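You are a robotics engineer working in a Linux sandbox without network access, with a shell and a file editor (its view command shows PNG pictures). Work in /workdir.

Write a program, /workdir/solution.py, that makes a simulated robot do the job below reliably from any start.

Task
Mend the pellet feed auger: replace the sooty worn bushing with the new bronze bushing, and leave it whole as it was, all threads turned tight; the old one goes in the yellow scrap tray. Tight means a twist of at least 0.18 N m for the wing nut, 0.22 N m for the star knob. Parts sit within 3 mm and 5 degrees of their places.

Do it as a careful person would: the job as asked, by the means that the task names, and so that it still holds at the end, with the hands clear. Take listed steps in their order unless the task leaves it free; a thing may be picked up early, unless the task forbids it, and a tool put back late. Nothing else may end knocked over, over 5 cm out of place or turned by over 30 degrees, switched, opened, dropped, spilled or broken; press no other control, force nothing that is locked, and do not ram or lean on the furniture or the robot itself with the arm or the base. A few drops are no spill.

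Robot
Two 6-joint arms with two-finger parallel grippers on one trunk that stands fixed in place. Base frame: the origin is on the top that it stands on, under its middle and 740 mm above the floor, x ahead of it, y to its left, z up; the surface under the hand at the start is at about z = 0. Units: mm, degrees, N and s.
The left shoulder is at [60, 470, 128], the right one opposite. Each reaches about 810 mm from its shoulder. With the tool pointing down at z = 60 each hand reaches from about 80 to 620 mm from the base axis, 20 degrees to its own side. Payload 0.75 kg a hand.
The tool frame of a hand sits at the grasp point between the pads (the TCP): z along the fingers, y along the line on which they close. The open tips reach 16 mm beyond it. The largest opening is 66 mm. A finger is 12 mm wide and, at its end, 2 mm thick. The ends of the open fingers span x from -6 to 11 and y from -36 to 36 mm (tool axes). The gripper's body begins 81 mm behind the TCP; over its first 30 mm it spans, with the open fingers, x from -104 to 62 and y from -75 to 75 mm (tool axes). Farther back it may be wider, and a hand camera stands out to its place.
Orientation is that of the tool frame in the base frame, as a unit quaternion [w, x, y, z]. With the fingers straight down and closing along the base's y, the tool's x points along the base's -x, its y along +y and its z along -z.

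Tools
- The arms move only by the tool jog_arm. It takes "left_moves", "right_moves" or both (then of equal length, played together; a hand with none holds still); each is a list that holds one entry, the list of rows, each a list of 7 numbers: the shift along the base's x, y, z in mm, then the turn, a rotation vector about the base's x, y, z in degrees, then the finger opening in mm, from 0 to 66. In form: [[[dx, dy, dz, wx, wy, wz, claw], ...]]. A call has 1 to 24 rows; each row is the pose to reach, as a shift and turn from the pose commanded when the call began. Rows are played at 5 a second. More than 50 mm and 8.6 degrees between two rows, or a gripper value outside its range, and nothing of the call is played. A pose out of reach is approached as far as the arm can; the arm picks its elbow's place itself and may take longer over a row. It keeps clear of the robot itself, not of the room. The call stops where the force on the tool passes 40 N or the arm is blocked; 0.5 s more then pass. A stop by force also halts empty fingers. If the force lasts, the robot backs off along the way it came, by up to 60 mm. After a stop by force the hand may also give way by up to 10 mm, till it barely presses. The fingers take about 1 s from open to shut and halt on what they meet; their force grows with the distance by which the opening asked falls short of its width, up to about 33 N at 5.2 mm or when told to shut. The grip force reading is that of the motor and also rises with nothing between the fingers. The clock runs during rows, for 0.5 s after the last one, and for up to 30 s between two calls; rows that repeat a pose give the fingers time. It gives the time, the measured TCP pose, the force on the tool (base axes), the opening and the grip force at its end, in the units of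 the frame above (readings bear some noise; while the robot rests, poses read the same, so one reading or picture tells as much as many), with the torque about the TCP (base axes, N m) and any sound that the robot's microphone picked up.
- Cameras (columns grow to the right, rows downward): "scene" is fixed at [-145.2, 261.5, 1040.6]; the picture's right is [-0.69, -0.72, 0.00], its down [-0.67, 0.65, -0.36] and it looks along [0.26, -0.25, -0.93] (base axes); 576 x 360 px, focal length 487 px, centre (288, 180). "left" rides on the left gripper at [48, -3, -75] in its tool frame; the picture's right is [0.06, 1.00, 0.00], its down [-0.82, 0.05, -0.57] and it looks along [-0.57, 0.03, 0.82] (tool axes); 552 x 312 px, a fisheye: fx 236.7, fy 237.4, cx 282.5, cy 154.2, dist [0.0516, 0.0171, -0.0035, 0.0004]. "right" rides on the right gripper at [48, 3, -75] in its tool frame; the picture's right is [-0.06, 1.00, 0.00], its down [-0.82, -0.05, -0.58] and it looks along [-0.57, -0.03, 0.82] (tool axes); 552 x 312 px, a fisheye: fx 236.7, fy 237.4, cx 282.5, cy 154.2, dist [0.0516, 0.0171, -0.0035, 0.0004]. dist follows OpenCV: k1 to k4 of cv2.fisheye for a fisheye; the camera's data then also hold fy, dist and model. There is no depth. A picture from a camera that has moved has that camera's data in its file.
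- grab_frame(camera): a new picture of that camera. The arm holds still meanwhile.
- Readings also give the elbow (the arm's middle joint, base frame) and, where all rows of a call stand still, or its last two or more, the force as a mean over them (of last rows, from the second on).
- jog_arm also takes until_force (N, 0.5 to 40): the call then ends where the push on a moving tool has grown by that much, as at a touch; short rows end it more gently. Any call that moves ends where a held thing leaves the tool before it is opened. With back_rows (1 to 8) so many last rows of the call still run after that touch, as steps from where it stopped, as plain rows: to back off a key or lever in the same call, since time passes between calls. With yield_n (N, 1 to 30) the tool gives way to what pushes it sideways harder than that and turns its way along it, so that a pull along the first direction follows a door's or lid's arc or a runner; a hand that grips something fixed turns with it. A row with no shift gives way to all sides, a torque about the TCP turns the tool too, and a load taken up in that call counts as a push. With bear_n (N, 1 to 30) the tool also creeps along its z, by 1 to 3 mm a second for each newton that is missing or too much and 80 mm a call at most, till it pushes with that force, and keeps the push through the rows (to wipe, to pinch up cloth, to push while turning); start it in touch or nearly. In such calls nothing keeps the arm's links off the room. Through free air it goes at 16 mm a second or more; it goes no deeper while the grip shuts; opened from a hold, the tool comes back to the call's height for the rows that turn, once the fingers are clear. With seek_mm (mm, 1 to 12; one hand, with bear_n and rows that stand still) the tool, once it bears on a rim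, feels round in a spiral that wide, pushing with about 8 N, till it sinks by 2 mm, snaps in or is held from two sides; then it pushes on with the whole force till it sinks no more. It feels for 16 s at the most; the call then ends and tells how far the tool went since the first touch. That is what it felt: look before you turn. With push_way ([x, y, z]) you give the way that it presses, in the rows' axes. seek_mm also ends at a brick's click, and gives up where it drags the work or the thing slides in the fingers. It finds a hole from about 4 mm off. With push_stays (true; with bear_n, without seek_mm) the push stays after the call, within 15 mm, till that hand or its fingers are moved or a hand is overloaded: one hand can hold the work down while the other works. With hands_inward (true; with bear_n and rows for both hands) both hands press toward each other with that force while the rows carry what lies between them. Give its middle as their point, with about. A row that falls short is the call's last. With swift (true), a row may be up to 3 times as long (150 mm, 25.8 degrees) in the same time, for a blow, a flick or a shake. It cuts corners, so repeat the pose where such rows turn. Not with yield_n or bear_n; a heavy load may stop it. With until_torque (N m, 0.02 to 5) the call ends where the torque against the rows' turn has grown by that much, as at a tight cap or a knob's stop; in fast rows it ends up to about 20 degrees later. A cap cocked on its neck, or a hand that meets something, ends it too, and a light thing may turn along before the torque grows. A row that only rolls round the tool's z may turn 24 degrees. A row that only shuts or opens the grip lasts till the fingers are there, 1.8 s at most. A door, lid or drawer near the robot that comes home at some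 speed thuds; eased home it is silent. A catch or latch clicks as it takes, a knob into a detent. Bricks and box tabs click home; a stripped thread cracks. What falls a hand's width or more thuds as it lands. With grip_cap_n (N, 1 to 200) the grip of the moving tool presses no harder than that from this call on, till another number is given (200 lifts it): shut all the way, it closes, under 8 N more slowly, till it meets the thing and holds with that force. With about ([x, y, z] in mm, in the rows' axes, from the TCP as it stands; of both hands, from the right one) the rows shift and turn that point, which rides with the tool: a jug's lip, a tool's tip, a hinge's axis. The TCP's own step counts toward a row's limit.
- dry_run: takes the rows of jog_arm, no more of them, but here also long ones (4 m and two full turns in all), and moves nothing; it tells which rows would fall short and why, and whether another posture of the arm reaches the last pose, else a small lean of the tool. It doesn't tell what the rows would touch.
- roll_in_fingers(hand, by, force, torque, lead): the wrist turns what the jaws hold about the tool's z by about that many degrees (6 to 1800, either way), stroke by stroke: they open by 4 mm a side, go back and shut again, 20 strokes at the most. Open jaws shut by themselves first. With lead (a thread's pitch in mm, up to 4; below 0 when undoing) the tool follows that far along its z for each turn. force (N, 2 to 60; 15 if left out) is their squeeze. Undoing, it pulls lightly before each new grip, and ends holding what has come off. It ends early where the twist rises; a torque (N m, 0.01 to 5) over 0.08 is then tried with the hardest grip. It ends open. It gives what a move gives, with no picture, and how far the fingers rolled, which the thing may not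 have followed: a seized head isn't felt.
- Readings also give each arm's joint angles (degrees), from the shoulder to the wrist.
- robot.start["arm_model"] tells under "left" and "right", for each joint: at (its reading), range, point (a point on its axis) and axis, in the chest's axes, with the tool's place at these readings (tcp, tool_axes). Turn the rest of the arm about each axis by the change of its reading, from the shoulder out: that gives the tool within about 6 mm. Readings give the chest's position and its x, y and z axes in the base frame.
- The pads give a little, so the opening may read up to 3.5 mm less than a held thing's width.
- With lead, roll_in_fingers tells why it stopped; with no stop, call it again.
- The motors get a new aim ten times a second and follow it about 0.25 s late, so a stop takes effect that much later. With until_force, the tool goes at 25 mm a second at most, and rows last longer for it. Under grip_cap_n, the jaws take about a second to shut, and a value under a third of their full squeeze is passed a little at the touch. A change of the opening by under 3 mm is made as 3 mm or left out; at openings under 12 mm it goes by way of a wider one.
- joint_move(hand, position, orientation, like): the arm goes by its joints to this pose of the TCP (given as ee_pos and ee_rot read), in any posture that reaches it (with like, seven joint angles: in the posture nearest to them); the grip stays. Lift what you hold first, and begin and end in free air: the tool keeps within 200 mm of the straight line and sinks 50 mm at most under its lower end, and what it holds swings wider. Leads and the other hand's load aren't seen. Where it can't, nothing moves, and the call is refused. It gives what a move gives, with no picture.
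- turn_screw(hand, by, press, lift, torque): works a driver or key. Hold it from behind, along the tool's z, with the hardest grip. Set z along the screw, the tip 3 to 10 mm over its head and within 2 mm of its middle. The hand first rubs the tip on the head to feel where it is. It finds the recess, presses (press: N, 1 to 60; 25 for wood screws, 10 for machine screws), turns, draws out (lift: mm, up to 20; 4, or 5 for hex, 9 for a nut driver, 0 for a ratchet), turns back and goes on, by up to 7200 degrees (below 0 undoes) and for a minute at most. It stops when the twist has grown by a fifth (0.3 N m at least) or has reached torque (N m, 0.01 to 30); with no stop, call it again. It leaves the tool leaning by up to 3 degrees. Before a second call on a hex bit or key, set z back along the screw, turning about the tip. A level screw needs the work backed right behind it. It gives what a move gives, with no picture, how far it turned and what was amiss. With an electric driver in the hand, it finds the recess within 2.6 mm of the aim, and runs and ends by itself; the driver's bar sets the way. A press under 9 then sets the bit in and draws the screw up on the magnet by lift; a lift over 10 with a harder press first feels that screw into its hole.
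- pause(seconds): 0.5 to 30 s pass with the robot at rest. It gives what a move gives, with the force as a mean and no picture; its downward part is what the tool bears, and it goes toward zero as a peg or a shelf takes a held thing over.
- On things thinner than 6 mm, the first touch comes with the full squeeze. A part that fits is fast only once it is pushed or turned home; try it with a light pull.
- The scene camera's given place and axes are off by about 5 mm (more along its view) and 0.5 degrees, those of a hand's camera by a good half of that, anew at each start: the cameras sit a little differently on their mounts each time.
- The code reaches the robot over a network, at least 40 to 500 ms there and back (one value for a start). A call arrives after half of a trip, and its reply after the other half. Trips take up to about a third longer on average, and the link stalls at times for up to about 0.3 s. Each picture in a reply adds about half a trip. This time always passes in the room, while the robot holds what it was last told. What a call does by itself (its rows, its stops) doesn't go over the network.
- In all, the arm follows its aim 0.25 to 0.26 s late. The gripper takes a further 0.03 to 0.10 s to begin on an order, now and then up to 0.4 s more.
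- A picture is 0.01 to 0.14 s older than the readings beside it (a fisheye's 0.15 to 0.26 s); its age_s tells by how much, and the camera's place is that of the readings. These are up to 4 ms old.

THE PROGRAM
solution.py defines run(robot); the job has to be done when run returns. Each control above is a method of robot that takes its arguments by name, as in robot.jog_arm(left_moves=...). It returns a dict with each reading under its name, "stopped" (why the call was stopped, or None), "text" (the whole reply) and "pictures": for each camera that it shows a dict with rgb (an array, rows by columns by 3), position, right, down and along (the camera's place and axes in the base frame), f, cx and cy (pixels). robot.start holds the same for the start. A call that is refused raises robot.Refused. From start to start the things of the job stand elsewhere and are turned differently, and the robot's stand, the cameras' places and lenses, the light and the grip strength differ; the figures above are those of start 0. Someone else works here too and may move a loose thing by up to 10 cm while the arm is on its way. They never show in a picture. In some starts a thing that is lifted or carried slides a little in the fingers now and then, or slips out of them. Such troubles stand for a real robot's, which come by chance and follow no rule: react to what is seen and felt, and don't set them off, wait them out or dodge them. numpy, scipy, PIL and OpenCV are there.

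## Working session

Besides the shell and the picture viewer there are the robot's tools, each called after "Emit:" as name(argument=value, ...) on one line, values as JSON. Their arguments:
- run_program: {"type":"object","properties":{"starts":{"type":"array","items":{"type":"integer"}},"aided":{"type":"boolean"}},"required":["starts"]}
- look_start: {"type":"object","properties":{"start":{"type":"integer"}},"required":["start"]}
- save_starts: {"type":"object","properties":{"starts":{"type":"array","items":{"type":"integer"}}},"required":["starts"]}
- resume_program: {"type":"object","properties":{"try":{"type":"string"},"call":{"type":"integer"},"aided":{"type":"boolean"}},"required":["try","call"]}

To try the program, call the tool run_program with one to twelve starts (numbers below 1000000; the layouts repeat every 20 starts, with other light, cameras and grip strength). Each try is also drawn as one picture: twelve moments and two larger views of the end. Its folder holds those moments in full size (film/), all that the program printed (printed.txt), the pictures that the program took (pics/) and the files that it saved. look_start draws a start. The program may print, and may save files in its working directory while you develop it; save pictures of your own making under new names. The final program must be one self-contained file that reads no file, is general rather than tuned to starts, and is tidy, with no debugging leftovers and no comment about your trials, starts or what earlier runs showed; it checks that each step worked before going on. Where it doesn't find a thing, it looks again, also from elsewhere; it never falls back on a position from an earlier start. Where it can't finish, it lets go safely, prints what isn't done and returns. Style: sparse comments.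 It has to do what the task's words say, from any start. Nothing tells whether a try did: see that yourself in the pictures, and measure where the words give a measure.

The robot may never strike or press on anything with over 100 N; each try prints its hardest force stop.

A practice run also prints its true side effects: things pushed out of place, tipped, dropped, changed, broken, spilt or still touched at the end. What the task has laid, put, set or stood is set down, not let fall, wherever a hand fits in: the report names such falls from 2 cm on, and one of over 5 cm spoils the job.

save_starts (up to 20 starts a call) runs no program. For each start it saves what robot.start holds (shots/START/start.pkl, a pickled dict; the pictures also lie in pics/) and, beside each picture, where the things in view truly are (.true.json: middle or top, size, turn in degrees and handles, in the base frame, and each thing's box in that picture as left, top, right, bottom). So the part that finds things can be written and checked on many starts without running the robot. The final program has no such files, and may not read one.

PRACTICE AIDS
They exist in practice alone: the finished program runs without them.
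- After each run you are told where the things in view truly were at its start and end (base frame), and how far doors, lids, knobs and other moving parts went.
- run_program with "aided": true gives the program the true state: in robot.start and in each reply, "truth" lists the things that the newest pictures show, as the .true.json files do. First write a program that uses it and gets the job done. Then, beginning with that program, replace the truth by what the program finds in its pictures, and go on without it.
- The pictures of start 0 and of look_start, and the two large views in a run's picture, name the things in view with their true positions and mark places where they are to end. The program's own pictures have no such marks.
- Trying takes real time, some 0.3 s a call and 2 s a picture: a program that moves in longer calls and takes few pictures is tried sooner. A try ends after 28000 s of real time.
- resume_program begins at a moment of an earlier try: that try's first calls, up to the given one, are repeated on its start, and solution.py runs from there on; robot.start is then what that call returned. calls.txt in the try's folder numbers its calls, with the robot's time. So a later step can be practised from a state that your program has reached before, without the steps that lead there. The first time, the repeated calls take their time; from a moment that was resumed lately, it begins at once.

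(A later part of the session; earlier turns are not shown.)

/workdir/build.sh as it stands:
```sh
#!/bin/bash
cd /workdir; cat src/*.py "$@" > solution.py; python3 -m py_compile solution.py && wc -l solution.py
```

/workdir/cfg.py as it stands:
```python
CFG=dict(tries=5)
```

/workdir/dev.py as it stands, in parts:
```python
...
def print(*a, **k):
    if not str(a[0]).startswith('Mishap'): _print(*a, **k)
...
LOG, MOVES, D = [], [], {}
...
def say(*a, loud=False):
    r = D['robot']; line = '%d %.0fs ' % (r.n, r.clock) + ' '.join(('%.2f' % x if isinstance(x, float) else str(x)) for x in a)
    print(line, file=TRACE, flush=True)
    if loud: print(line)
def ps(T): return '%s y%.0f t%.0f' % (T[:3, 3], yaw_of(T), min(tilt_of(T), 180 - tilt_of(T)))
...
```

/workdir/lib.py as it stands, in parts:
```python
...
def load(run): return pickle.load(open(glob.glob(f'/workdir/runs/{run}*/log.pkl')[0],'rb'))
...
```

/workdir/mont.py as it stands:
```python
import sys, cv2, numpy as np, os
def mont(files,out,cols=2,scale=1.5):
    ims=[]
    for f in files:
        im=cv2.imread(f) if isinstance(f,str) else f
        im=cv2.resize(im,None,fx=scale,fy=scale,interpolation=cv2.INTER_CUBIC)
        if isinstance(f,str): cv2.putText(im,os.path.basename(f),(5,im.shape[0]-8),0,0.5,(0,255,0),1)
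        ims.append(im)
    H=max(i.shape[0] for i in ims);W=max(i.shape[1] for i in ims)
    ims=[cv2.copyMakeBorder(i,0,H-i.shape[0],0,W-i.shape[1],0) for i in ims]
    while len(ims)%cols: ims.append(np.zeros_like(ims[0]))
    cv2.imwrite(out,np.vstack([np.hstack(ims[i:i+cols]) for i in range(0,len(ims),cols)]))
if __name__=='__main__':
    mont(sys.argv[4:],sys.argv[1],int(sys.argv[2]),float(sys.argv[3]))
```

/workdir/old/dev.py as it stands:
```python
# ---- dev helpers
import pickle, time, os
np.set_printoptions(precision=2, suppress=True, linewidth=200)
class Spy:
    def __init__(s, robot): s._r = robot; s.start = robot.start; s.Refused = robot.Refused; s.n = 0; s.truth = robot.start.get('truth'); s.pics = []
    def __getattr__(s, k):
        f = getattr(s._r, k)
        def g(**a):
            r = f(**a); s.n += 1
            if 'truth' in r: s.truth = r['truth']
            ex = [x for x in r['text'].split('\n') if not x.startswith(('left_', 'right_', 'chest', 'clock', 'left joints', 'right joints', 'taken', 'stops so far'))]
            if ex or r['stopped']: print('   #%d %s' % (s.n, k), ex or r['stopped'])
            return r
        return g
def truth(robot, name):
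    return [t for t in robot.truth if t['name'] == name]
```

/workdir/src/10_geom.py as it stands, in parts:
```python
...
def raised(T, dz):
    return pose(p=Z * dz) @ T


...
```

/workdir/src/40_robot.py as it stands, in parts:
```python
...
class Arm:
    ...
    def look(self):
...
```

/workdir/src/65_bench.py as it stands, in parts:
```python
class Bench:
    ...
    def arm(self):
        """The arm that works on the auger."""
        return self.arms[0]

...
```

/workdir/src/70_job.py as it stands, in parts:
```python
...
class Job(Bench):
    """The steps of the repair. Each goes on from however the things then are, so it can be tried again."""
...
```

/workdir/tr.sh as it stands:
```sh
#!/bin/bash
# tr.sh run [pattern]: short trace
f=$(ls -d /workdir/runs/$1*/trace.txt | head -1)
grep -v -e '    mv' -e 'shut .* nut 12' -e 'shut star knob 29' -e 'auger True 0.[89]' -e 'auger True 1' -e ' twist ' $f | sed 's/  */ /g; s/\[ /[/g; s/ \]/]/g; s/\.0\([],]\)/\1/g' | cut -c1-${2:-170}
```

```bash
cd /workdir && grep -n "STEP" runs/037_start101/trace.txt | tail -7; awk '/STEP 12/{p=1} p' runs/037_start101/trace.txt | sed 's/  */ /g; s/\[ /[/g' | cut -c1-190
```

```text
264:279 479s STEP 6 put the worn bushing in the tray
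290:308 519s STEP 7 fit the new bushing
326:341 563s STEP 8 fit the retainer plate
380:390 632s STEP 9 fit the first wing nut
457:466 771s STEP 10 fit the second wing nut
530:538 902s STEP 11 fit the drive gear
567:574 948s STEP 12 fit the star knob
574 948s STEP 12 fit the star knob
575 950s mv [110.3 -110.3 230.3] y-44 t17 err [-1.1 -0.5 1.2 0.1 -0. -0.1] op 50.30 F [1.1 1.6 -5.4] tw 0.01
576 955s mv [163.2 -278.9 227.2] y-152 t18 err [0.3 -0.4 -1.3 0.4 0.1 -0.1] op 50.30 F [4.5 6.3 2.9] tw -0.00
577 957s mv [161.9 -278.1 67.7] y-151 t18 err [-1.3 -0.2 -0.6 0.6 0.1 -0. ] op 50.30 F [0.3 1.2 3.9] tw 0.04
579 958s pic 59 part star knob [159.7 -280.1 0.2] y-151 t0 moved [-3.3 1.5 0. 0. 0. 24.3] n 10 share 0.83 [([164.0, -284.0, 15.0], -32.0, 0)]
580 960s mv [164. -277.7 32.5] y-151 t18 err [1.1 0.5 -0.8 0.3 -0.3 -0.2] op 50.30 F [1.7 0.9 4.1] tw -0.03
581 961s mv [163.2 -278.2 32.3] y-151 t18 err [0.2 0. -1. -0.1 0. -0. ] op 50.30 F [-4. -5.4 -0.5] tw 0.01
582 962s shut star knob 29.20
583 964s mv [162.7 -276.3 66.9] y-151 t18 err [-0.2 1.2 -0.7 0.1 0. -0.1] op 29.20 F [0.1 0.6 -7.7] tw 0.02
585 965s pic 60 held star knob [6.2 0.2 32.4] y0 t19 moved [-0.2 0.1 0.3 0.1 0.5 -0.1] n 1 share 0.80 [([164.0, -281.0, 50.0], -31.0, 0)]
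586 968s mv [162. -275.4 228.7] y-151 t19 err [-0.6 1.4 0.6 -0. 0.1 0.1] op 29.20 F [1.3 1.1 -4.6] tw -0.01
587 970s mv [113.6 -110.6 207.3] y136 t19 err [1.6 -0.7 -1.5 0. 0. 0.3] op 29.20 F [-2.4 -7.4 -3. ] tw 0.04
589 971s pic 61 auger True 0.82 205 corr [-0.1 -0.1 -0. -0.1 0.1 -0. ] at [114.5 -108.9 207.6] y136 t19
589 971s pic 61 held star knob [6.5 0.1 32.6] y-0 t20 moved [0.3 -0.1 0.2 -0.1 0.9 -0.4] n 1 share 0.75 [([118.0, -110.0, 190.0], -105.0, 1)]
590 972s mv [113.6 -109.4 201.7] y136 t20 err [1.3 0.8 0.7 0.2 -0.2 0.2] op 29.20 F [2.4 9.2 2.4] tw 0.04
591 973s mv [113.5 -110.2 201.9] y135 t20 err [1.2 0.1 1. 0.4 -0. -0.1] op 29.20 F [3.9 8.5 1.8] tw 0.08
592 974s mv [111.2 -111.2 199.3] y135 t19 err [-1.1 -0.9 -1.6 -0.5 0.2 -0.2] op 29.20 F [-3.3 -7.8 -3.8] tw -0.01
593 976s mv [112.2 -110.1 193.7] y136 t20 err [-0.1 0.2 2.3 0.2 0.3 0.1] op 29.20 F [-0.8 1.6 4.9] tw -0.03
593 976s gate passed [0.3 0.2] 0.70 next [0. 0.]
594 977s mv [111.5 -110. 190.6] y136 t20 err [-0.8 0.3 1.7 0.2 0.2 0.1] op 29.20 F [-0.2 -0.8 4. ] tw 0.00
595 980s mv [120.1 -116.8 189.6] y-44 t18 err [9.1 -7.6 -0.8 -1.3 -0.9 0.3] op 29.20 F [3.1 -10. 4.8] tw 0.16
596 982s ! jog_arm ['heard: thud']
596 982s mv [111.8 -108.4 192. ] y136 t20 err [0.2 1.3 2. 0.3 -0. 0.1] op 45.60 F [1. 0.5 4.1] tw 0.06
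597 983s mv [111.7 -108.8 190. ] y136 t20 err [0.1 0.9 -0. 0.3 -0.2 0.3] op 45.60 F [1.3 3.3 4. ] tw -0.02
598 985s shut star knob 0.00
598 985s MISHAP 12 the fingers lost the star knob
599 986s mv [112.9 -109.4 189.3] y136 t19 err [1.1 -0.3 -0.1 -0. -0.1 0. ] op 13.90 F [-1.7 -1.9 -1.8] tw -0.02
600 987s mv [113.1 -109.5 209.8] y136 t19 err [0.2 -0.1 0.5 0.1 -0.1 -0. ] op 13.90 F [0.7 1.5 -5.4] tw -0.03
601 988s mv [113.2 -108.5 229.5] y136 t20 err [0.1 1. -0.3 0.1 0.1 0. ] op 13.90 F [0.8 1.8 -5.5] tw 0.00
602 990s mv [113.1 -108.8 269.2] y136 t20 err [-0.1 -0.3 -0.3 0.1 0. 0.2] op 50.00 F [-1.9 -4.8 -5.9] tw 0.08
603 993s mv [111.2 -109.3 267. ] y-44 t18 err [-0.4 0.3 1.6 -0. -0.1 -0. ] op 50.00 F [-1.8 -8.3 -5.3] tw -0.01
604 994s mv [114.9 -109.7 229.7] y-44 t18 err [3.4 -0.2 4.2 0.1 -0. 0.1] op 50.00 F [2.3 7.7 4.2] tw 0.00
606 995s pic 62 auger True 0.87 301 corr [0.3 0.3 0.1 0. -0. -0. ] at [115. -109.6 229.3] y-44 t18
606 995s pic 62 part star knob [108.9 -106.7 157.5] y-21 t0 moved [0.1 0.2 0.1 -0. 0. 22.9] n 5 share 0.28 [([411.0, -198.0, 14.0], -68.0, 68)]
608 997s pic 63 auger True 0.90 302 corr [0.1 0.1 0. -0. 0. -0. ] at [115.1 -109.6 229.3] y-44 t18
608 997s pic 63 part star knob [109. -107.4 159. ] y-70 t0 moved [0.2 -0.6 1.6 0. 0. -25.9] n 5 share 0.27 [([411.0, -198.0, 14.0], -68.0, 68)]
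608 997s MISHAP 12 the star knob is not to be seen
609 1000s mv [130.8 -94.8 244. ] y37 t20 err [0.3 -0.1 0.9 0.4 0.2 -0.2] op 66.00 F [-4.1 -10.9 -4.7] tw 0.03
611 1001s pic 64 auger True 0.94 345 corr [-0.2 0.1 -0. -0. -0. -0.1] at [131.7 -94.8 244.5] y37 t20
611 1001s pic 64 part star knob [108.7 -106.8 158.2] y67 t0 moved [-0.1 0. 0.2 0. -0. -23.3] n 5 share 0.23 [([411.0, -198.0, 14.0], -68.0, 68)]
612 1002s twist -0.04 0.66
612 1002s mv [143.3 -99.1 243. ] y27 t20 err [3.1 -0.3 0. -0. 0. -0. ] op 66.00 F [5.3 13.1 4.7] tw -0.04
614 1004s blobs star knob [65] [96. -372.] [92. -200.] [252. -240.] [484. -64.] [488. -116.]
615 1007s mv [126.6 -345. 119.7] y45 t35 err [-0.1 1.5 -0.3 0.3 0. -0.2] op 66.00 F [3.6 5.8 -0.6] tw 0.00
616 1008s mv [126.7 -345.7 80.9] y44 t35 err [-0. 0.8 1. 0. -0.1 -0.2] op 66.00 F [0.7 2.1 3.6] tw -0.05
618 1009s blobs star knob [66] [152. -184.] [88. -380.] [32. -380.] [144. -428.]
618 1009s pic 66 part star knob [77.6 -389.3 16.7] y90 t90 moved [-14.3 -17. 16.7 -34.7 106.7 106.7] n 114 share 0.62 [([411.0, -198.0, 14.0], -68.0, 68)]
619 1014s mv [126.6 -344.4 159.8] y45 t35 err [-0.2 1.8 -0.3 -0.1 -0.3 0.2] op 66.00 F [0.2 0.5 -5.1] tw -0.03
620 1016s mv [59.2 -322.8 162.5] y52 t35 err [1. 0.3 0.5 0.3 -0.3 0.1] op 66.00 F [3.3 7.7 0.8] tw 0.05
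621 1017s mv [70.4 -335.1 123.5] y52 t35 err [0.5 1.8 1.4 -0. 0. 0.1] op 66.00 F [0.2 1.7 4.4] tw 0.01
623 1018s blobs star knob [67] [72. -184.] [28. -380.] [84. -380.]
623 1018s pic 67 part star knob [26.6 -396.8 16.7] y137 t90 moved [-2.9 -23.5 16.7 80.7 -91.9 -121.8] n 114 share 0.94 [([411.0, -198.0, 14.0], -68.0, 68)]
623 1018s MISHAP 12 no hand can bring the star knob to its place
624 1050s mv [71.8 -334. 143.8] y52 t35 err [1.3 1.5 0.8 -0.1 -0.3 -0. ] op 66.00 F [0. 0.9 -6.3] tw -0.01
624 1050s MISHAP 12 no hand can bring the star knob to its place
624 1050s MISHAP 12 no hand can bring the star knob to its place
624 1050s FAILED 12 fit the star knob Trouble('gave up')
Traceback (most recent call last):
 File "solution.py", line 1944, in run
 if job.attempt(traced, arguments, CFG.get('tries', 8)): raise Trouble('gave up')
 ^^^^^^^^^^^^^^^^^^^^^^^^
<run_path>.Trouble: gave up
```

```bash
cd /workdir && cat lib.py | head -70; ./tr.sh 037_start101 | awk '/STEP 8/{p=1} /STEP 9/{p=0} p'
```

```text
import glob,pickle,json,sys
exec(''.join(open(f).read() for f in sorted(glob.glob('/workdir/src/*.py'))))
from mont import mont
np.set_printoptions(precision=2, suppress=True, linewidth=200)
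def logview(e):
    v=View.__new__(View);v.rgb=e['rgb'];v.height,v.width=v.rgb.shape[:2];v.f=e['f'];v.c=e['c'];v.k=e['k'];v.pose=v.read=e['pose'];v.tool=e['tool'];v.opening=e['op']
    v.lab=cv2.GaussianBlur(cv2.cvtColor(v.rgb.astype(np.float32)/255,cv2.COLOR_RGB2LAB),(0,0),0.6);v.mask_fingers(inv(v.tool)@v.pose,v.opening);return v
def load(run): return pickle.load(open(glob.glob(f'/workdir/runs/{run}*/log.pkl')[0],'rb'))
def ortho(v,T,half,px=400):
    g=(np.arange(px)+.5)/px*2*half-half;P=np.stack([*np.meshgrid(g,-g),np.zeros((px,px))],-1)
    return v.sample(v.pixels(carry(T,P)),v.rgb)[:,:,::-1].copy()
def plot(series,w=600,h=220,title=''):
    im=np.full((h,w,3),255,np.uint8);xs=np.concatenate([s[0] for s in series]);ys=np.concatenate([s[1] for s in series])
    x0,x1,y0,y1=xs.min(),xs.max()+1e-9,ys.min(),ys.max()+1e-9
    f=lambda x,y:(int(45+(x-x0)/(x1-x0)*(w-55)),int(h-18-(y-y0)/(y1-y0)*(h-28)))
    for y in np.linspace(y0,y1,5): cv2.line(im,f(x0,y),f(x1,y),(220,220,220));cv2.putText(im,'%.2f'%y,(0,f(x0,y)[1]+4),0,.38,(0,0,0))
    for x in np.linspace(x0,x1,5): cv2.line(im,f(x,y0),f(x,y1),(220,220,220));cv2.putText(im,'%.1f'%x,(f(x,y0)[0]-18,h-4),0,.38,(0,0,0))
    for s,c in zip(series,[(200,0,0),(0,0,255),(0,160,0),(160,0,160),(0,160,160)]):
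        p=[f(x,y) for x,y in zip(s[0],s[1])]
        for a in p: cv2.circle(im,a,2,c,-1)
        if len(s)>2: cv2.polylines(im,[np.array(p)],False,c)
    cv2.putText(im,title,(50,20),0,.5,(0,0,0));return im
def scenes():
    out=[]
    for f in sorted(glob.glob('/workdir/runs/*/scene.pkl')):
        pic,th,qs,start=pickle.load(open(f,'rb'));out.append((f.split('/')[-2].split('start')[1],pic,th,qs,start))
    return out
def allscenes():
    out=[(n,View(p),th) for n,p,th,qs,st in scenes()]
    for n in range(20):
        st=pickle.load(open(f'/workdir/shots/{n}/start.pkl','rb'));th={}
        for f in glob.glob(f'/workdir/shots/{n}/pics/*.true.json'):
            j=json.load(open(f))
            for t in (j if isinstance(j,list) else j.get('things',j)): th[t['name']]=t
        out.append((str(n),View(st['pictures']['scene']),th))
    return out
def anyview(e):
    if e['tool'] is not None: return logview(e)
    v=View.__new__(View);v.rgb=e['rgb'];v.height,v.width=v.rgb.shape[:2];v.f=e['f'];v.c=e['c'];v.k=e['k'];v.pose=v.read=e['pose']
    v.lab=cv2.GaussianBlur(cv2.cvtColor(v.rgb.astype(np.float32)/255,cv2.COLOR_RGB2LAB),(0,0),0.6);v.masked=np.zeros((v.height,v.width),bool);return v
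class FakeRobot:
    class Refused(Exception): pass
class _Unpk(pickle.Unpickler):
    def persistent_load(s, k): return FakeRobot() if k == 'ROBOT' else globals()[k]
    def find_class(s, m, n): return globals()[n] if n in globals() and 'numpy' not in m else super().find_class(m, n)
def ck(run, name):
    return _Unpk(open(glob.glob(f'/workdir/runs/{run}*/{name}.pkl')[0], 'rb')).load()[0].up()
def up(job):
    for a in job.arms:
        c=a.chain;tool,axes,points=c.links(np.zeros(6));c.sense=np.sign(axes[0,2]);c.bones=points[2]-points[1],norm(points[4]-points[2]),norm(tool[:3,3]-points[4])
    for p in job.parts: p.lifted_at=getattr(p,'lifted_at',0.)
    return job
Job.up=up
def overlay(v, shape, T, camera=None, zoom=3, box=None, colour=(0,255,0)):
    cam = inv(T) @ (v.pose if camera is None else camera)
    P,_=seen_edges(v,shape,cam,(),1.5);uv=v.pixels(P,cam)
    c=np.median(uv,0).astype(int);r=box or int(np.abs(uv-c).max()+15)
    im=cv2.copyMakeBorder(v.rgb[:,:,::-1],r+300,r+300,r+300,r+300,0)[c[1]+300:c[1]+300+2*r,c[0]+300:c[0]+300+2*r]
    z=zoom if box else 330/(2*r)
    im=cv2.resize(im,(int(round(2*r*z)),)*2,interpolation=cv2.INTER_CUBIC)
    for p in (uv-c+r+.5)*z: cv2.circle(im,(int(p[0]),int(p[1])),1,colour,-1)
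    return im
def showmap(job, marks=(), name='/tmp/m.png'):
    im=np.zeros((680,1200,3),np.uint8)
    b=cv2.resize(job.table.bare.astype(np.uint8)*90,(1200,680),interpolation=0);im[:]=b[...,None]
    for p in job.table.obstacles: cv2.circle(im,(int(p[1]+600),int(p[0]+40)),2,(0,int(p[2]*.9),255),-1)
    for p in job.things()[::3]: cv2.circle(im,(int(p[1]+600),int(p[0]+40)),1,(255,100,0),-1)
    for p in marks: cv2.circle(im,(int(p[1]+600),int(p[0]+40)),4,(0,255,0),1)
    im=cv2.resize(im[::-1,::-1],None,fx=.75,fy=.75,interpolation=cv2.INTER_AREA)
    cv2.imwrite(name,im);return im
341 563s STEP 8 fit the retainer plate
346 573s pic 40 part retainer plate [308.5 -353.6 1.7] y-90 t0 moved [-0.8 -0.1 0.2 0. -0. 0.5] n 2 share 0.30 [([310, -436, 5], -91, 0)]
346 573s MISHAP 8 the retainer plate is not where it was
349 577s blobs retainer plate [41] [308. -428.] [308. -376.] [308. -480.] [260. -364.] [352. -400.]
352 582s blobs retainer plate [42] [312. -432.] [312. -380.] [308. -484.] [348. -344.] [356. -496.]
352 582s pic 42 part retainer plate [309. -430.4 1.5] y90 t0 moved [-0.2 0.6 1.5 0. -0. -0.] n 2 share 1.00 [([310, -436, 5], -91, 0)]
355 588s pic 43 part retainer plate [308.5 -430.5 1.7] y90 t0 moved [0.1 -0.2 0.3 0. -0. -0.1] n 2 share 0.97 [([310, -436, 5], -91, 0)]
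361 596s shut retainer plate 39.80
364 598s pic 44 held retainer plate [-3.8 0.6 19.4] y178 t25 moved [-0.7 0.1 0.8 -0.4 -0.8 0.2] n 1 share 0.93 [([315, -434, 39], -90, 1)]
366 605s ! jog_arm ["right hand out of reach, approached as far as the arm can: row 15 (row 15: the arm would meet the robot's body; short by 4.0 mm and 0.0 degrees)"]
369 608s pic 45 held retainer plate [-3.6 0.8 18.8] y178 t24 moved [0.3 0.2 -0.7 0. 1. 0.3] n 1 share 0.96 [([118, -109, 176], -91, 1)]
373 612s gate passed [1.4 -1.7] 3.00 next [0. 0.]
374 614s gate passed [1.8 0.6] 2.40 next [0.3 0.]
377 617s gate passed [1.1 -1.3] 0.80 next [0.6 -0.6]
380 621s gate MISS [0.9 -1.3] 0.90 next [0.6 0.]
384 625s gate passed [0.6 -1.2] 0.90 next [0.3 -0.3]
385 627s gate passed [0.5 -0.5] 1.00 next [0.3 -0.3]
390 632s pic 46 part retainer plate [108.8 -106.6 106.] y91 t0 moved [0.1 0.3 0. 0.1 0. 0.4] n 1 share 0.99 [([115, -109, 111], -90, 0)]
```

```bash
cd /workdir && ls runs/037_start101 runs/037_start101/film; sed -n '590,600p' runs/037_start101/calls.txt | cut -c1-260; cat > /tmp/a.py <<'E'
from lib import *
L=load('037_start101')
ims=[]
for i in (59,60,61,62):
    e=L[i];ims.append(e['rgb'][:,:,::-1])
cv2.imwrite('/tmp/m.png',np.vstack([np.hstack(ims[:2]),np.hstack(ims[2:])]))
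for t in L[61]['truth']: print(t)
E
PYTHONPATH=/workdir python3 /tmp/a.py | cut -c1-200
```

```text
runs/037_start101:
calls.txt
ck_0.pkl
ck_1.pkl
ck_10.pkl
ck_11.pkl
ck_12.pkl
ck_2.pkl
ck_3.pkl
ck_4.pkl
ck_5.pkl
ck_6.pkl
ck_7.pkl
ck_8.pkl
ck_9.pkl
film
film.png
log.pkl
mis_346.pkl
mis_598.pkl
mis_608.pkl
mis_623.pkl
mis_624.pkl
moves.pkl
pics
printed.txt
solution.py
trace.txt

runs/037_start101/film:
00_0s.png
01_27s.png
02_82s.png
03_120s.png
04_188s.png
05_259s.png
06_400s.png
07_552s.png
08_683s.png
09_800s.png
10_985s.png
11_1080s.png
590 972.5 s jog_arm
591 973.4 s jog_arm
592 974.3 s jog_arm
593 975.8 s jog_arm
594 976.9 s jog_arm
595 979.6 s jog_arm
596 982.2 s jog_arm
597 983.1 s jog_arm
598 984.6 s jog_arm
599 985.9 s jog_arm
600 987.0 s jog_armTraceback (most recent call last):
  File "/tmp/a.py", line 1, in <module>
    from lib import *
  File "/workdir/lib.py", line 2, in <module>
    exec(''.join(open(f).read() for f in sorted(glob.glob('/workdir/src/*.py'))))
    ~~~~^^^^^^^^^^^^^^^^^^^^^^^^^^^^^^^^^^^^^^^^^^^^^^^^^^^^^^^^^^^^^^^^^^^^^^^^^
  File "<string>", line 6, in <module>
ModuleNotFoundError: No module named 'cv2'
```

View /tmp/m.png

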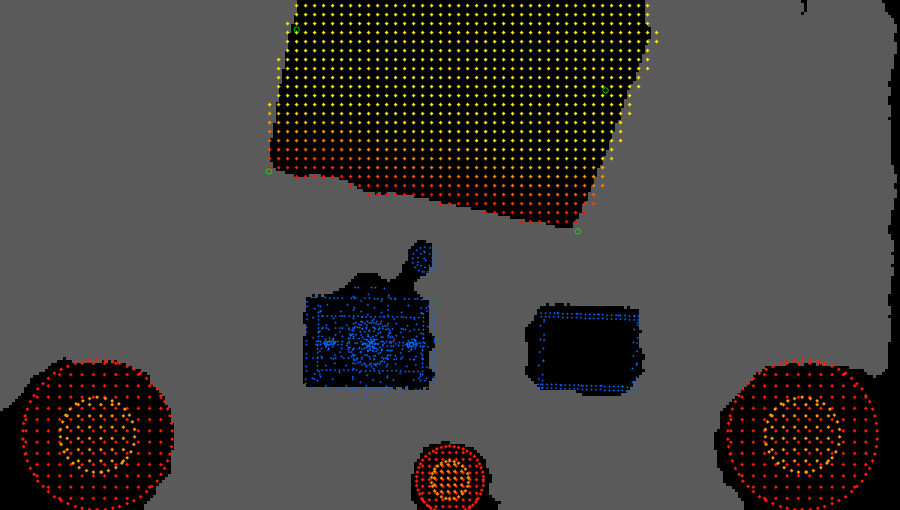

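```bash
cd /workdir && cat > a.py <<'E'
from lib import *
L=load('037_start101')
ims=[]
for i in (59,60,61,62):
    e=L[i];ims.append(e['rgb'][:,:,::-1])
cv2.imwrite('/tmp/m.png',np.vstack([np.hstack(ims[:2]),np.hstack(ims[2:])]))
for t in L[61]['truth']: print(t)
E
python3 a.py | cut -c1-200
```

```text
{'name': 'new bronze bushing', 'centre': [115.0, -110.0, 94.0], 'size': [34.0, 34.0, 24.0], 'yaw': -80.0, 'tilt': 0, 'foot_top_z': [82.0, 106.0]}
{'name': 'retainer plate', 'centre': [115.0, -111.0, 111.0], 'size': [140.0, 40.0, 10.0], 'yaw': -89.0, 'tilt': 0, 'foot_top_z': [106.0, 116.0]}
{'name': 'drive gear', 'centre': [115.0, -110.0, 143.0], 'size': [54.0, 54.0, 14.0], 'yaw': 90.0, 'tilt': 0, 'foot_top_z': [136.0, 150.0]}
{'name': 'wing nut', 'centre': [115.0, -165.0, 126.0], 'size': [34.0, 14.0, 19.0], 'yaw': 91.0, 'tilt': 0, 'foot_top_z': [116.0, 135.0]}
{'name': 'wing nut', 'centre': [115.0, -55.0, 126.0], 'size': [34.0, 14.0, 19.0], 'yaw': 128.0, 'tilt': 0, 'foot_top_z': [116.0, 135.0]}
{'name': 'star knob', 'centre': [118.0, -110.0, 190.0], 'size': [34.0, 31.0, 29.0], 'yaw': -105.0, 'tilt': 1, 'foot_top_z': [175.0, 205.0]}
{'name': 'sooty worn bushing', 'centre': [120.0, 179.0, 16.0], 'size': [34.0, 34.0, 24.0], 'yaw': 23.0, 'tilt': 0, 'foot_top_z': [4.0, 28.0]}
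{'name': 'yellow scrap tray inside', 'top': [120.0, 180.0, 4.0], 'size': [120.0, 90.0], 'yaw': 90.0}
{'name': 'leaflet', 'centre': [-210.0, -82.0, 133.0], 'size': [420.0, 193.0, 265.0], 'yaw': 82.0, 'tilt': 0, 'foot_top_z': [0.0, 265.0]}
{'name': 'yellow scrap tray', 'centre': [120.0, 180.0, 13.0], 'size': [130.0, 100.0, 25.0], 'yaw': 90.0, 'tilt': 0, 'foot_top_z': [0.0, 25.0]}
```

View /tmp/m.png

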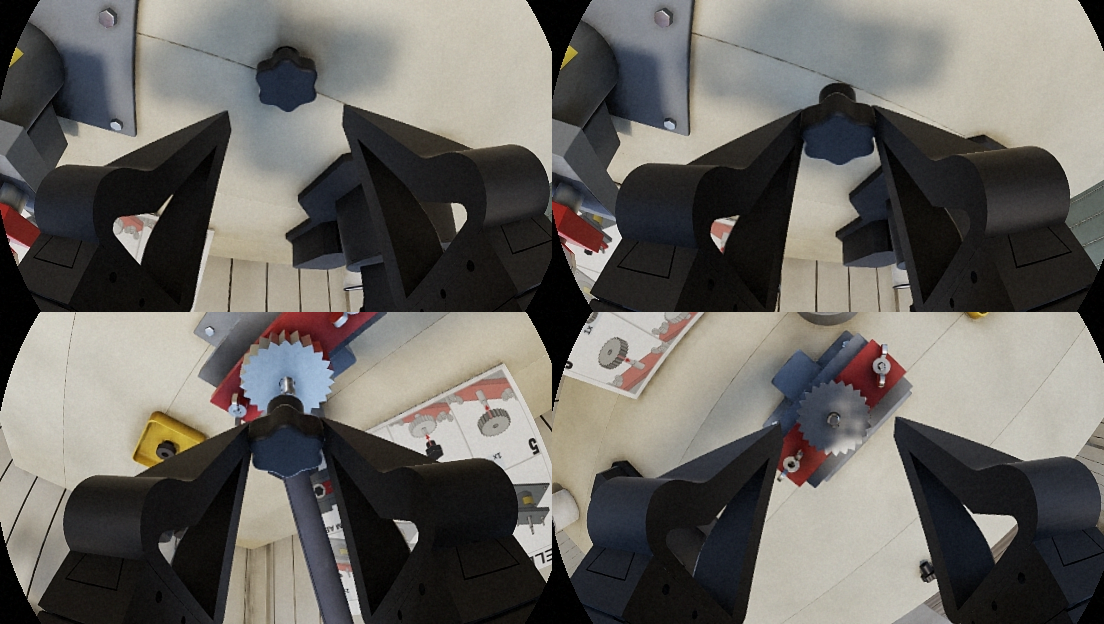

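```bash
cd /workdir && awk '/STEP 1 /{p=1} /STEP 2 /{p=0} p' runs/037_start101/trace.txt | sed 's/  */ /g; s/\[ /[/g' | cut -c1-150 | head -24; python3 -c "
import cv2,numpy as np
a=cv2.imread('runs/037_start101/film/10_985s.png');b=cv2.imread('runs/037_start101/film/00_0s.png');print(a.shape)
cv2.imwrite('/tmp/m.png',np.hstack([a,b]))"
```

```text
36 59s STEP 1 take off the star knob
37 65s mv [287. -8.4 199.3] y64 t5 err [0.2 1.2 0.4 0.1 0. 0.2] op 50.00 F [-8.9 -18.1 -7.8] tw -0.04
38 68s mv [111.6 -110.4 217.6] y-30 t18 err [0.8 -0.7 -0.5 0. -0.1 -0. ] op 50.00 F [3. 10. 2.5] tw 0.07
40 69s pic 11 auger True 0.98 317 corr [-0.1 0.6 0.3 0. -0. 0. ] at [111.5 -110.3 217.8] y-30 t18
40 69s pic 11 part star knob [108.7 -107.4 147.7] y91 t0 moved [0.3 -0.4 -2.3 0. 0. -0.2] n 5 share 1.00 [([115.0, -110.0, 164.0], 90.0, 0)]
41 70s mv [110.3 -110.5 213.5] y-30 t18 err [-0.8 -1. -0.1 0. 0.1 0.1] op 50.00 F [1.1 1.2 4. ] tw 0.03
42 72s mv [109.8 -111.1 184.9] y-30 t18 err [-1.2 -1.6 1.3 -0. 0.1 -0.3] op 50.00 F [0.4 0.9 4.4] tw 0.02
43 73s mv [110.1 -109.9 182.2] y-30 t18 err [-0.9 -0.4 -1.4 -0.2 0.1 -0.1] op 50.00 F [-2. -7.7 -3.6] tw -0.05
44 74s mv [112.4 -109.1 183.4] y-30 t18 err [1.4 0.5 -0.2 0.1 -0.1 0.1] op 50.00 F [-1. -2.4 -5.6] tw -0.00
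45 74s mv [112. -109.7 184.9] y-30 t18 err [1. -0.2 1.3 0.2 -0.1 0.1] op 50.00 F [2.3 5.7 -1.6] tw 0.01
46 76s mv [110.4 -109.2 182.6] y-30 t18 err [-0.6 0.3 -1. -0.2 0.1 0.1] op 50.00 F [-0.6 -3. 1.8] tw 0.01
47 77s shut star knob 29.90
48 79s mv [110. -108.6 182.2] y134 t18 err [-1. 0.9 -1.5 -0.3 0.4 -1.3] op 29.60 F [-0.9 1.2 -2.5] tw -0.19
49 82s mv [111.4 -110.2 184.1] y-44 t18 err [0.4 -0.7 0.4 0.1 -0.1 0.3] op 45.60 F [0.6 1.4 5.1] tw 0.04
50 84s shut star knob 29.20
51 86s mv [110.2 -108.8 184.4] y134 t18 err [-0.8 0.7 0.1 -0.2 0.7 -1.6] op 29.20 F [-2.9 -3. -6.1] tw -0.22
52 88s mv [111.6 -110. 183.3] y-44 t18 err [0.6 -0.5 -1.1 -0.2 0. -0.2] op 45.60 F [0.1 0.9 3.2] tw 0.04
53 90s shut star knob 29.60
54 92s mv [109.6 -108.1 183.9] y134 t18 err [-1.4 1.4 -1. -0.3 0.5 -1.5] op 29.60 F [-0.7 3.1 -3.2] tw -0.23
55 95s mv [111.9 -109.2 186.1] y-44 t18 err [0.9 0.3 1.1 0.1 -0.1 -0.1] op 45.60 F [1.1 1.5 4. ] tw 0.09
56 96s shut star knob 29.20
57 98s mv [110.2 -108.8 185.4] y134 t18 err [-0.8 0.7 -0.2 -0.2 0.4 -1.7] op 29.20 F [-0.2 -1.8 -3.9] tw -0.26
58 101s mv [110.8 -108.8 185.3] y-44 t18 err [-0.2 0.7 -0.3 -0. 0.1 0.1] op 45.60 F [0.3 0.9 4. ] tw 0.07
59 102s shut star knob 29.60
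(400, 640, 3)
```

View /tmp/m.png

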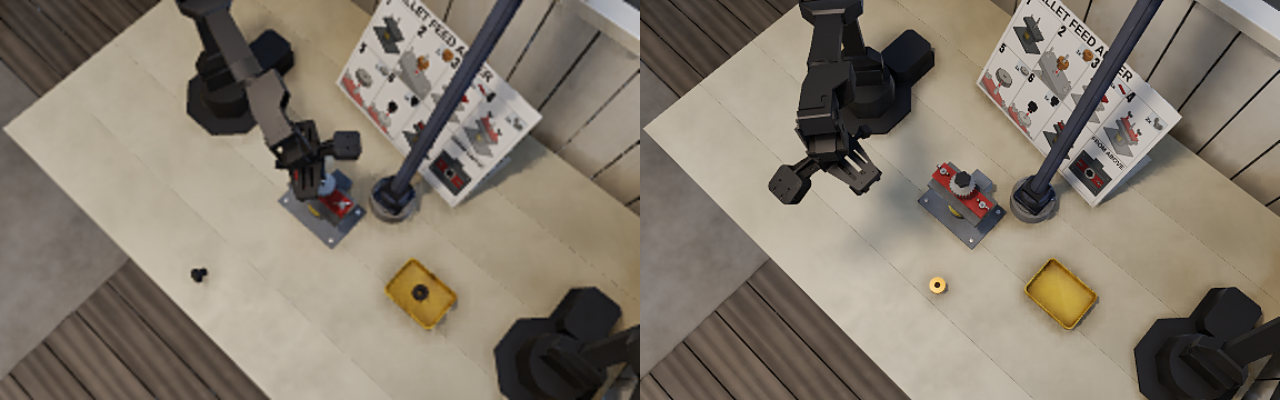

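```bash
cd /workdir && cat > probe.py <<'E'
_stroke = Job.stroke
def stroke(self, arm, end, start, stop, rise, step, aside=np.eye(4), **options):
    def pic():
        v = arm.look(); say('probe', v.idx, ps(arm.tool), arm.opening, [(t['centre'], t['yaw'], t['tilt']) for t in D['robot'].fresh if 'knob' in t['name']], loud=True)
    pic()
    for a in range(0, 180, 30):
        _stroke(self, arm, raised(end, rise * a / 180), a, a + 30, rise / 6, step, aside, **options); pic()
    raise SystemError
Job.stroke = stroke
E
echo "CFG=dict(tries=1,resume=('037_start101',12))" > cfg.py && ./build.sh dev.py probe.py
```

```text
1962 solution.py
```

Emit:
resume_program(try="037_start101", call=574, aided=true)

```text
start 101: the program ran to its end; ended at 1002 s after 47 calls; force stops 0; side effects: auger knob is still touched; picture: runs/038_start101/film.png
truly, at the start (base frame, mm): new bronze bushing middle [286.0, -25.0, 12.0], turned 1.0 degrees; retainer plate middle [115.0, -110.0, 111.0], turned 90.0 degrees; drive gear middle [115.0, -110.0, 143.0], turned 90.0 degrees; wing nut middle [115.0, -165.0, 126.0], turned 90.0 degrees; wing nut middle [115.0, -55.0, 126.0], turned 90.0 degrees; star knob middle [115.0, -110.0, 164.0], turned 90.0 degrees; yellow scrap tray inside top [120.0, 180.0, 4.0], turned 90.0 degrees
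truly, at the end (base frame, mm): new bronze bushing middle [115.0, -110.0, 94.0], turned -80.0 degrees; retainer plate middle [115.0, -111.0, 111.0], turned -89.0 degrees; drive gear middle [115.0, -110.0, 143.0], turned 90.0 degrees; wing nut middle [115.0, -165.0, 126.0], turned 91.0 degrees; wing nut middle [115.0, -55.0, 126.0], turned 128.0 degrees; star knob middle [119.0, -115.0, 174.0], turned 57.0 degrees; sooty worn bushing middle [120.0, 179.0, 16.0], turned 23.0 degrees; yellow scrap tray inside top [120.0, 180.0, 4.0], turned 90.0 degrees; leaflet middle [-210.0, -82.0, 133.0], turned 82.0 degrees; yellow scrap tray middle [120.0, 180.0, 13.0], turned 90.0 degrees
602 986s probe 3 [ 111.3 -112.2  190.2] y121 t22 29.20 [([115.0, -111.0, 173.0], -120.0, 5)]
605 988s probe 4 [ 113.6 -111.6  190.4] y93 t22 29.20 [([117.0, -110.0, 174.0], -148.0, 11)]
608 991s probe 5 [ 116.8 -112.   191.8] y62 t22 29.20 [([119.0, -111.0, 175.0], -177.0, 20)]
611 993s probe 6 [ 119.3 -113.8  191.1] y30 t22 29.20 [([121.0, -112.0, 175.0], 152.0, 27)]
614 996s probe 7 [ 120.4 -116.4  190.1] y-2 t21 29.20 [([122.0, -114.0, 174.0], 118.0, 33)]
617 999s probe 8 [ 119.7 -118.7  189.4] y-31 t20 29.20 [([121.0, -116.0, 173.0], 85.0, 36)]
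620 1001s probe 9 [ 115.9 -117.4  189.8] y-60 t21 29.20 [([119.0, -115.0, 174.0], 57.0, 28)]
620 1001s FAILED 12 fit the star knob SystemError()
"solution.py", line 1940, in traced
    try: step(*a)
         ~~~~^^^^
  File "solution.py", line 1786, in fit
    self.screw_on(arm, part, top)
    ~~~~~~~~~~~~~^^^^^^^^^^^^^^^^
  File "solution.py", line 1752, in screw_on
    roll, stopped = self.stroke(arm, end, 0, 180, -kind.pitch / 2, 8 if turned > (turns - 1.2) * 360 else 20,
                    ~~~~~~~~~~~^^^^^^^^^^^^^^^^^^^^^^^^^^^^^^^^^^^^^^^^^^^^^^^^^^^^^^^^^^^^^^^^^^^^^^^^^^^^^^
                                np.eye(4) if turned else aside, until_torque=0.15 + rub)
                                ^^^^^^^^^^^^^^^^^^^^^^^^^^^^^^^^^^^^^^^^^^^^^^^^^^^^^^^^
  File "solution.py", line 1961, in stroke
    raise SystemError
SystemError

real 37 s, cpu 4 s
```

```bash
cd /workdir && ./tr.sh 037_start111 | awk '/STEP 7/{p=1} /STEP 8/{p=0} p' | head -30; echo; ./tr.sh 037_start114 | awk '/STEP 7/{p=1} /STEP 8/{p=0} p' | head -60
```

```text
313 505s STEP 7 fit the new bushing
318 513s pic 36 part new bushing [167.4 -37.4 1.5] y-0 t0 moved [0. -0.1 -0.1 0. -0. 0.] n 2 share 0.11 [([82, 11, 12], -13, 0)]
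318 513s MISHAP 7 the new bushing is not where it was
321 516s blobs new bushing [37] [80. 8.] [216. -152.] [144. -152.] [216. -212.] [144. -212.]
324 520s blobs new bushing [38] [72. 8.] [168. -152.] [160. 268.]
324 520s pic 38 part new bushing [85.6 10. 1.9] y-0 t0 moved [0.3 -0.5 1.9 0. 0. -0.] n 100 share 0.84 [([82, 11, 12], -13, 0)]
342 559s pic 43 part new bushing [82. 11.1 1.5] y0 t0 moved [0.2 0.1 -0.3 -0. -0. 0.] n 2 share 0.98 [([82, 11, 12], -13, 0)]
344 561s ! jog_arm ["right hand out of reach, approached as far as the arm can: row 1 (row 1: the arm would meet the robot's body; short by 9.0 mm and 0.0 degrees)"]
345 562s ! jog_arm ["right hand out of reach, approached as far as the arm can: row 1 (row 1: the arm would meet the robot's body; short by 16.0 mm and 1.0 degrees)"]
346 563s ! jog_arm ["right hand out of reach, approached as far as the arm can: row 1 (row 1: the arm would meet the robot's body; short by 16.0 mm and 1.0 degrees)"]
347 564s ! jog_arm ["right hand out of reach, approached as far as the arm can: row 1 (row 1: the arm would meet the robot's body; short by 17.0 mm and 1.0 degrees)"]
348 564s ! jog_arm ["right hand out of reach, approached as far as the arm can: row 1 (row 1: the arm would meet the robot's body; short by 16.0 mm and 1.0 degrees)"]
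348 564s MISHAP 7 the fingers are held up
352 569s pic 44 part new bushing [82.2 11.1 1.9] y0 t0 moved [0.2 0. 0.3 -0. -0. 0.] n 2 share 0.98 [([82, 11, 12], -13, 0)]
354 572s shut new bushing 32.10
357 575s pic 45 held new bushing [-10.6 -0.1 27.6] y-39 t37 moved [0. -0.1 0.6 0. -1.1 0.1] n 1 share 1.00 [([82, 11, 46], -13, 0)]
362 582s pic 46 held new bushing [-10.8 -0. 28.4] y-39 t37 moved [-0.2 0.1 0.7 0. 0.2 0.] n 1 share 0.95 [([299, -99, 46], 17, 2)]
368 589s pic 47 part new bushing [299.9 -100. -0.1] y30 t0 moved [0. -0.2 -0.1 -0. -0. 0.] n 2 share 0.96 [([300, -97, 12], 16, 0)]
373 602s pic 48 part new bushing [300.5 -98.9 -0.3] y30 t0 moved [0.3 -0. -0.1 0. 0. -0.] n 2 share 0.86 [([300, -97, 12], 16, 0)]
379 609s shut new bushing 30.80
382 612s pic 49 held new bushing [-3.5 0. 28.5] y105 t14 moved [-0.4 0. 0.4 0.1 -1.7 0.2] n 1 share 0.61 [([297, -99, 47], 24, 0)]
382 612s pic 49 held new bushing [-6.1 0.1 29.1] y106 t19 moved [3.4 0. 1.6 0.2 1.5 0.5] n 18 share 0.79 [([297, -99, 47], 24, 0)]
386 619s pic 50 held new bushing [-5.7 0. 28.6] y106 t19 moved [0.4 -0. -0.5 0. 0.7 0.1] n 1 share 0.80 [([182, 111, 191], -171, 8)]
390 624s gate passed [-0.2 -0.5] 3.00 next [0. 0.]
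391 625s gate passed [-0. -0.1] 2.40 next [0. 0.]
394 629s gate MISS [0. -0.4] 0.50 next [0. 0.9]
397 632s gate MISS [0.6 0.9] 0.50 next [-1.2 0.3]
400 634s pic 51 held new bushing [-4.4 -0. 27.1] y106 t18 moved [1.3 -0. -1.5 -0.1 0.5 -0.3] n 1 share 1.00 [([183, 112, 154], -171, 2)]
403 637s gate MISS [1.6 0.5] 0.50 next [-0.3 0.]
406 641s gate passed [-0.5 -0.3] 0.50 next [-0.3 -0.3]

329 569s STEP 7 fit the new bushing
334 580s pic 36 part new bushing [119.6 90.9 1.] y0 t0 moved [-0.1 -0. 0.1 -0. -0. 0.] n 2 share 0.96 [([129, 98, 12], -89, 0)]
336 584s shut new bushing 33.00
339 587s pic 37 held new bushing [13.6 0. 30.3] y-90 t41 moved [-1.3 0. 1.6 -0. -1.1 0.] n 1 share 0.99 [([129, 95, 49], -89, 1)]
344 595s pic 38 held new bushing [13.4 0.1 30.7] y-90 t41 moved [-0.1 0.1 0.5 -0. 0.2 0.1] n 1 share 0.95 [([234, 63, 186], -90, 1)]
348 600s gate passed [0.3 -0.9] 3.00 next [0. 0.]
349 602s gate passed [0.3 -0.1] 2.40 next [0. 0.]
351 605s gate MISS [-1.6 -0.1] 0.50 next [0.3 0.]
355 610s gate MISS [-0.4 0.2] 0.50 next [0.9 -0.3]
358 612s pic 39 held new bushing [12.6 0. 31.3] y-90 t38 moved [-0.8 -0.1 0.6 0. -3.1 -0.2] n 1 share 0.96 [([235, 62, 152], -91, 3)]
361 617s gate MISS [-0.3 -0.4] 0.50 next [1.2 0.]
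365 621s gate MISS [0.5 0.1] 0.50 next [0.9 -1.2]
368 624s pic 40 held new bushing [12.5 -0. 31.3] y-90 t38 moved [-0.1 -0. -0. -0. -0.3 0.1] n 1 share 0.96 [([235, 63, 153], -91, 0)]
371 628s gate MISS [-0.1 -0.6] 0.50 next [0.3 1.5]
375 633s gate MISS [-0.2 -0.2] 0.50 next [0.6 1.5]
378 635s pic 41 held new bushing [12.4 -0.1 31.3] y-90 t37 moved [-0.1 -0. -0. 0. -0.6 -0.1] n 1 share 0.96 [([236, 63, 152], -90, 1)]
381 639s gate MISS [0.6 0.9] 0.50 next [1.5 -0.9]
385 644s gate MISS [0.4 0.] 0.50 next [1.5 -1.2]
388 647s pic 42 held new bushing [12.2 -0.1 31.5] y-90 t36 moved [-0.2 -0. 0.2 -0. -0.6 0.] n 1 share 0.95 [([235, 63, 153], -90, 1)]
391 651s gate MISS [0.5 -0.2] 0.50 next [1.2 -1.5]
395 656s gate MISS [0.6 -0.4] 0.50 next [-0.9 1.5]
398 658s pic 43 held new bushing [11.9 -0. 31.6] y-90 t35 moved [-0.3 0. 0.1 -0. -1. 0.1] n 1 share 0.96 [([235, 63, 153], -91, 1)]
401 662s gate MISS [-0.3 -0.5] 0.50 next [-0.9 1.5]
405 667s gate passed [0.1 0.1] 0.50 next [-0.6 1.2]
408 672s gate MISS [-1.7 0.5] 0.50 next [-0.3 1.5]
412 677s gate MISS [-1.6 0.7] 0.50 next [-0.3 1.5]
415 679s pic 44 held new bushing [11.5 -0. 31.6] y-90 t34 moved [-0.4 -0. 0. 0. -1.2 -0.1] n 1 share 0.84 [([235, 60, 112], -90, 2)]
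418 684s gate MISS [-1. 0.2] 0.50 next [-0.3 1.5]
422 689s gate MISS [-1.4 0.8] 0.50 next [0. 1.5]
425 691s pic 45 held new bushing [11.5 -0. 31.6] y-90 t34 moved [-0. -0. 0. -0. -0.1 0.1] n 1 share 0.83 [([235, 60, 111], -90, 1)]
428 696s gate MISS [-1.5 0.6] 0.50 next [0. 1.5]
432 701s gate MISS [-1.5 0.5] 0.50 next [0. 1.5]
435 703s pic 46 held new bushing [11.5 -0.1 31.7] y-90 t34 moved [0. -0. 0. 0. 0.4 -0.] n 1 share 0.83 [([235, 60, 111], -91, 1)]
438 708s gate MISS [-1.4 0.7] 0.50 next [0. 1.5]
442 713s gate MISS [-1.4 0.7] 0.50 next [0. 1.5]
445 715s pic 47 held new bushing [11.4 -0. 31.8] y-90 t34 moved [-0.1 0. 0.1 -0. -0.2 0.] n 1 share 0.83 [([235, 60, 110], -91, 0)]
448 720s gate MISS [-1.6 0.9] 0.50 next [0. 1.5]
452 725s gate MISS [-1.2 0.6] 0.50 next [1.8 0.]
455 727s pic 48 held new bushing [11.4 -0.1 31.7] y-90 t34 moved [0. -0. -0.1 0. 0.2 -0.1] n 1 share 0.83 [([235, 61, 111], -91, 0)]
458 732s gate MISS [-1.2 0.5] 0.50 next [1.8 0.]
462 737s gate MISS [-0.6 0.5] 0.50 next [1.8 0.]
465 739s pic 49 held new bushing [10.9 0.1 32.3] y-90 t35 moved [-0.5 0.1 0.6 -0.1 0.3 0.4] n 1 share 0.86 [([235, 61, 109], -89, 0)]
465 739s MISHAP 7 the new bushing does not go on
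473 748s pic 50 held new bushing [8.7 0. 33.4] y-89 t28 moved [-2.2 -0. 1.1 -0.1 -7. 0.3] n 1 share 0.97 [([232, 64, 184], -89, 6)]
477 754s gate passed [2. -1.2] 3.00 next [0.3 0.]
478 756s gate passed [2. 0.4] 2.40 next [0.3 0.]
481 759s gate passed [1.4 0.5] 0.50 next [0.9 0.3]
484 764s gate passed [-0.7 0.6] 0.50 next [0.3 0.3]
489 770s pic 51 part new bushing [226.3 53.9 82.4] y-1 t0 moved [-0.2 1.1 0.4 -0.2 -0. -0.] n 1 share 0.88 [([235, 61, 94], -88, 0)]
```

```bash
cd /workdir && sed 's/  */ /g; s/\[ /[/g' runs/038_start101/trace.txt | cut -c1-170 | sed -n '12,45p'; cat > a.py <<'E'
from lib import *
L=load('038_start101')
ims=[cv2.resize(e['rgb'][30:190,170:400,::-1],None,fx=1.6,fy=1.6) for e in L[2:10]]
cv2.imwrite('/tmp/m.png',np.vstack([np.hstack(ims[:4]),np.hstack(ims[4:])]))
E
python3 a.py
```

```text
586 968s mv [163.2 -277.2 269.2] y-151 t18 err [0.8 0.3 0.6 0.2 0. 0.3] op 29.20 F [-1.5 -2.8 -4.6] tw 0.00
587 971s mv [114.8 -113.1 249.6] y121 t23 err [2.5 -0. 0.7 0.3 -0.2 0.3] op 29.20 F [-1.2 -5. -1.8] tw 0.07
588 972s mv [113. -112.7 207.7] y121 t23 err [0.6 0.4 -1.1 0.2 -0.3 -0.1] op 29.20 F [1.7 0.2 4.4] tw 0.03
590 973s pic 2 auger True 0.87 177 corr [-0.1 -0.1 -0.1 -0. 0.1 0. ] at [113.5 -112.2 207.3] y121 t23
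590 973s pic 2 held star knob [6. 0.1 32.9] y-0 t22 moved [0. 0. -0.1 -0.1 -0.8 -0.7] n 1 share 0.82 [([117.0, -111.0, 190.0], -120.0, 5)]
591 974s mv [112.8 -112.3 201.4] y120 t22 err [0.6 0.3 0.7 0. -0. -0.1] op 29.20 F [1.1 0.6 4.6] tw -0.01
592 976s mv [112.1 -112.1 200. ] y120 t22 err [-0.1 0.5 -0.8 0.1 0. -0. ] op 29.20 F [1.4 3. 2.3] tw 0.00
593 976s mv [111.8 -114. 199.7] y120 t22 err [-0.4 -1.4 -1. -0.6 0. 0. ] op 29.20 F [0.7 2.1 -4. ] tw -0.02
594 978s mv [112.3 -111.8 194.9] y120 t22 err [0. 0.9 3.7 -0.1 0. -0.1] op 29.20 F [-0.1 1.7 7.8] tw 0.01
594 978s gate MISS [0.8 -0.1] 0.70 next [-0.9 0. ]
595 979s mv [112.3 -111.6 200.1] y121 t22 err [0. 0.3 0.2 0.2 -0.1 0.2] op 29.20 F [0.6 1.8 -6. ] tw -0.03
596 980s mv [114.2 -112.2 202.3] y120 t22 err [2. 1.3 1.6 0.4 -0.2 -0.5] op 29.20 F [1.6 9.3 0.6] tw 0.02
597 981s mv [113.7 -113.6 201.6] y120 t22 err [1.4 -0. 0.9 0. -0. -0.1] op 29.20 F [0.3 3.5 0.3] tw 0.01
598 982s mv [112.2 -113.6 201.5] y120 t22 err [-0.1 -0.1 0.8 0. -0.1 -0. ] op 29.20 F [0.6 0.8 -1.8] tw -0.02
599 983s mv [111.3 -112.9 193.4] y120 t22 err [-0.9 1.3 2.1 0.1 0.2 -0.2] op 29.20 F [-0.6 2.1 4. ] tw 0.05
599 983s gate passed [-0.1 1. ] 0.70 next [-0.6 0.6]
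600 984s mv [111.6 -112.2 190.7] y121 t22 err [0. 1.1 1.9 0.1 0.2 0.1] op 29.20 F [-0.7 1.5 4.6] tw -0.00
602 986s probe 3 [111.3 -112.2 190.2] y121 t22 29.20 [([115.0, -111.0, 173.0], -120.0, 5)]
603 987s mv [113.5 -111.6 190.3] y93 t22 err [3. 2.1 0.1 0.4 -0.6 0.5] op 29.20 F [4. 6.4 -1.2] tw 0.12
605 988s probe 4 [113.6 -111.6 190.4] y93 t22 29.20 [([117.0, -110.0, 174.0], -148.0, 11)]
606 990s mv [116.8 -111.8 191.8] y62 t22 err [7.3 1.6 1.4 0.4 -0.5 -0.7] op 29.20 F [4. 0.9 -2.3] tw -0.02
608 991s probe 5 [116.8 -112. 191.8] y62 t22 29.20 [([119.0, -111.0, 175.0], -177.0, 20)]
609 992s mv [119.4 -113.7 191.1] y30 t22 err [10.8 -0.9 0.3 -0.1 -0.8 -0.8] op 29.20 F [6.3 -2.1 0.5] tw -0.00
611 993s probe 6 [119.3 -113.8 191.1] y30 t22 29.20 [([121.0, -112.0, 175.0], 152.0, 27)]
612 995s mv [120.5 -116.3 190.2] y-2 t21 err [12.2 -4.6 -0.8 -0.7 -1. -0.7] op 29.20 F [4.7 -5.9 1. ] tw 0.05
614 996s probe 7 [120.4 -116.4 190.1] y-2 t21 29.20 [([122.0, -114.0, 174.0], 118.0, 33)]
615 997s mv [119.9 -118.7 189.4] y-31 t20 err [11.3 -8.1 -1.8 -1.3 -1. -0. ] op 29.20 F [2.6 -14.4 1.7] tw 0.17
617 999s probe 8 [119.7 -118.7 189.4] y-31 t20 29.20 [([121.0, -116.0, 173.0], 85.0, 36)]
618 1000s mv [116. -117.6 189.7] y-59 t21 err [6.6 -7.9 -1.6 -1.2 -0.6 0.1] op 29.20 F [-1.2 -14.2 -2.5] tw 0.10
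620 1001s probe 9 [115.9 -117.4 189.8] y-60 t21 29.20 [([119.0, -115.0, 174.0], 57.0, 28)]
620 1001s FAILED 12 fit the star knob SystemError()
Traceback (most recent call last):
 File "solution.py", line 1944, in run
 if job.attempt(traced, arguments, CFG.get('tries', 8)): raise Trouble('gave up')
```

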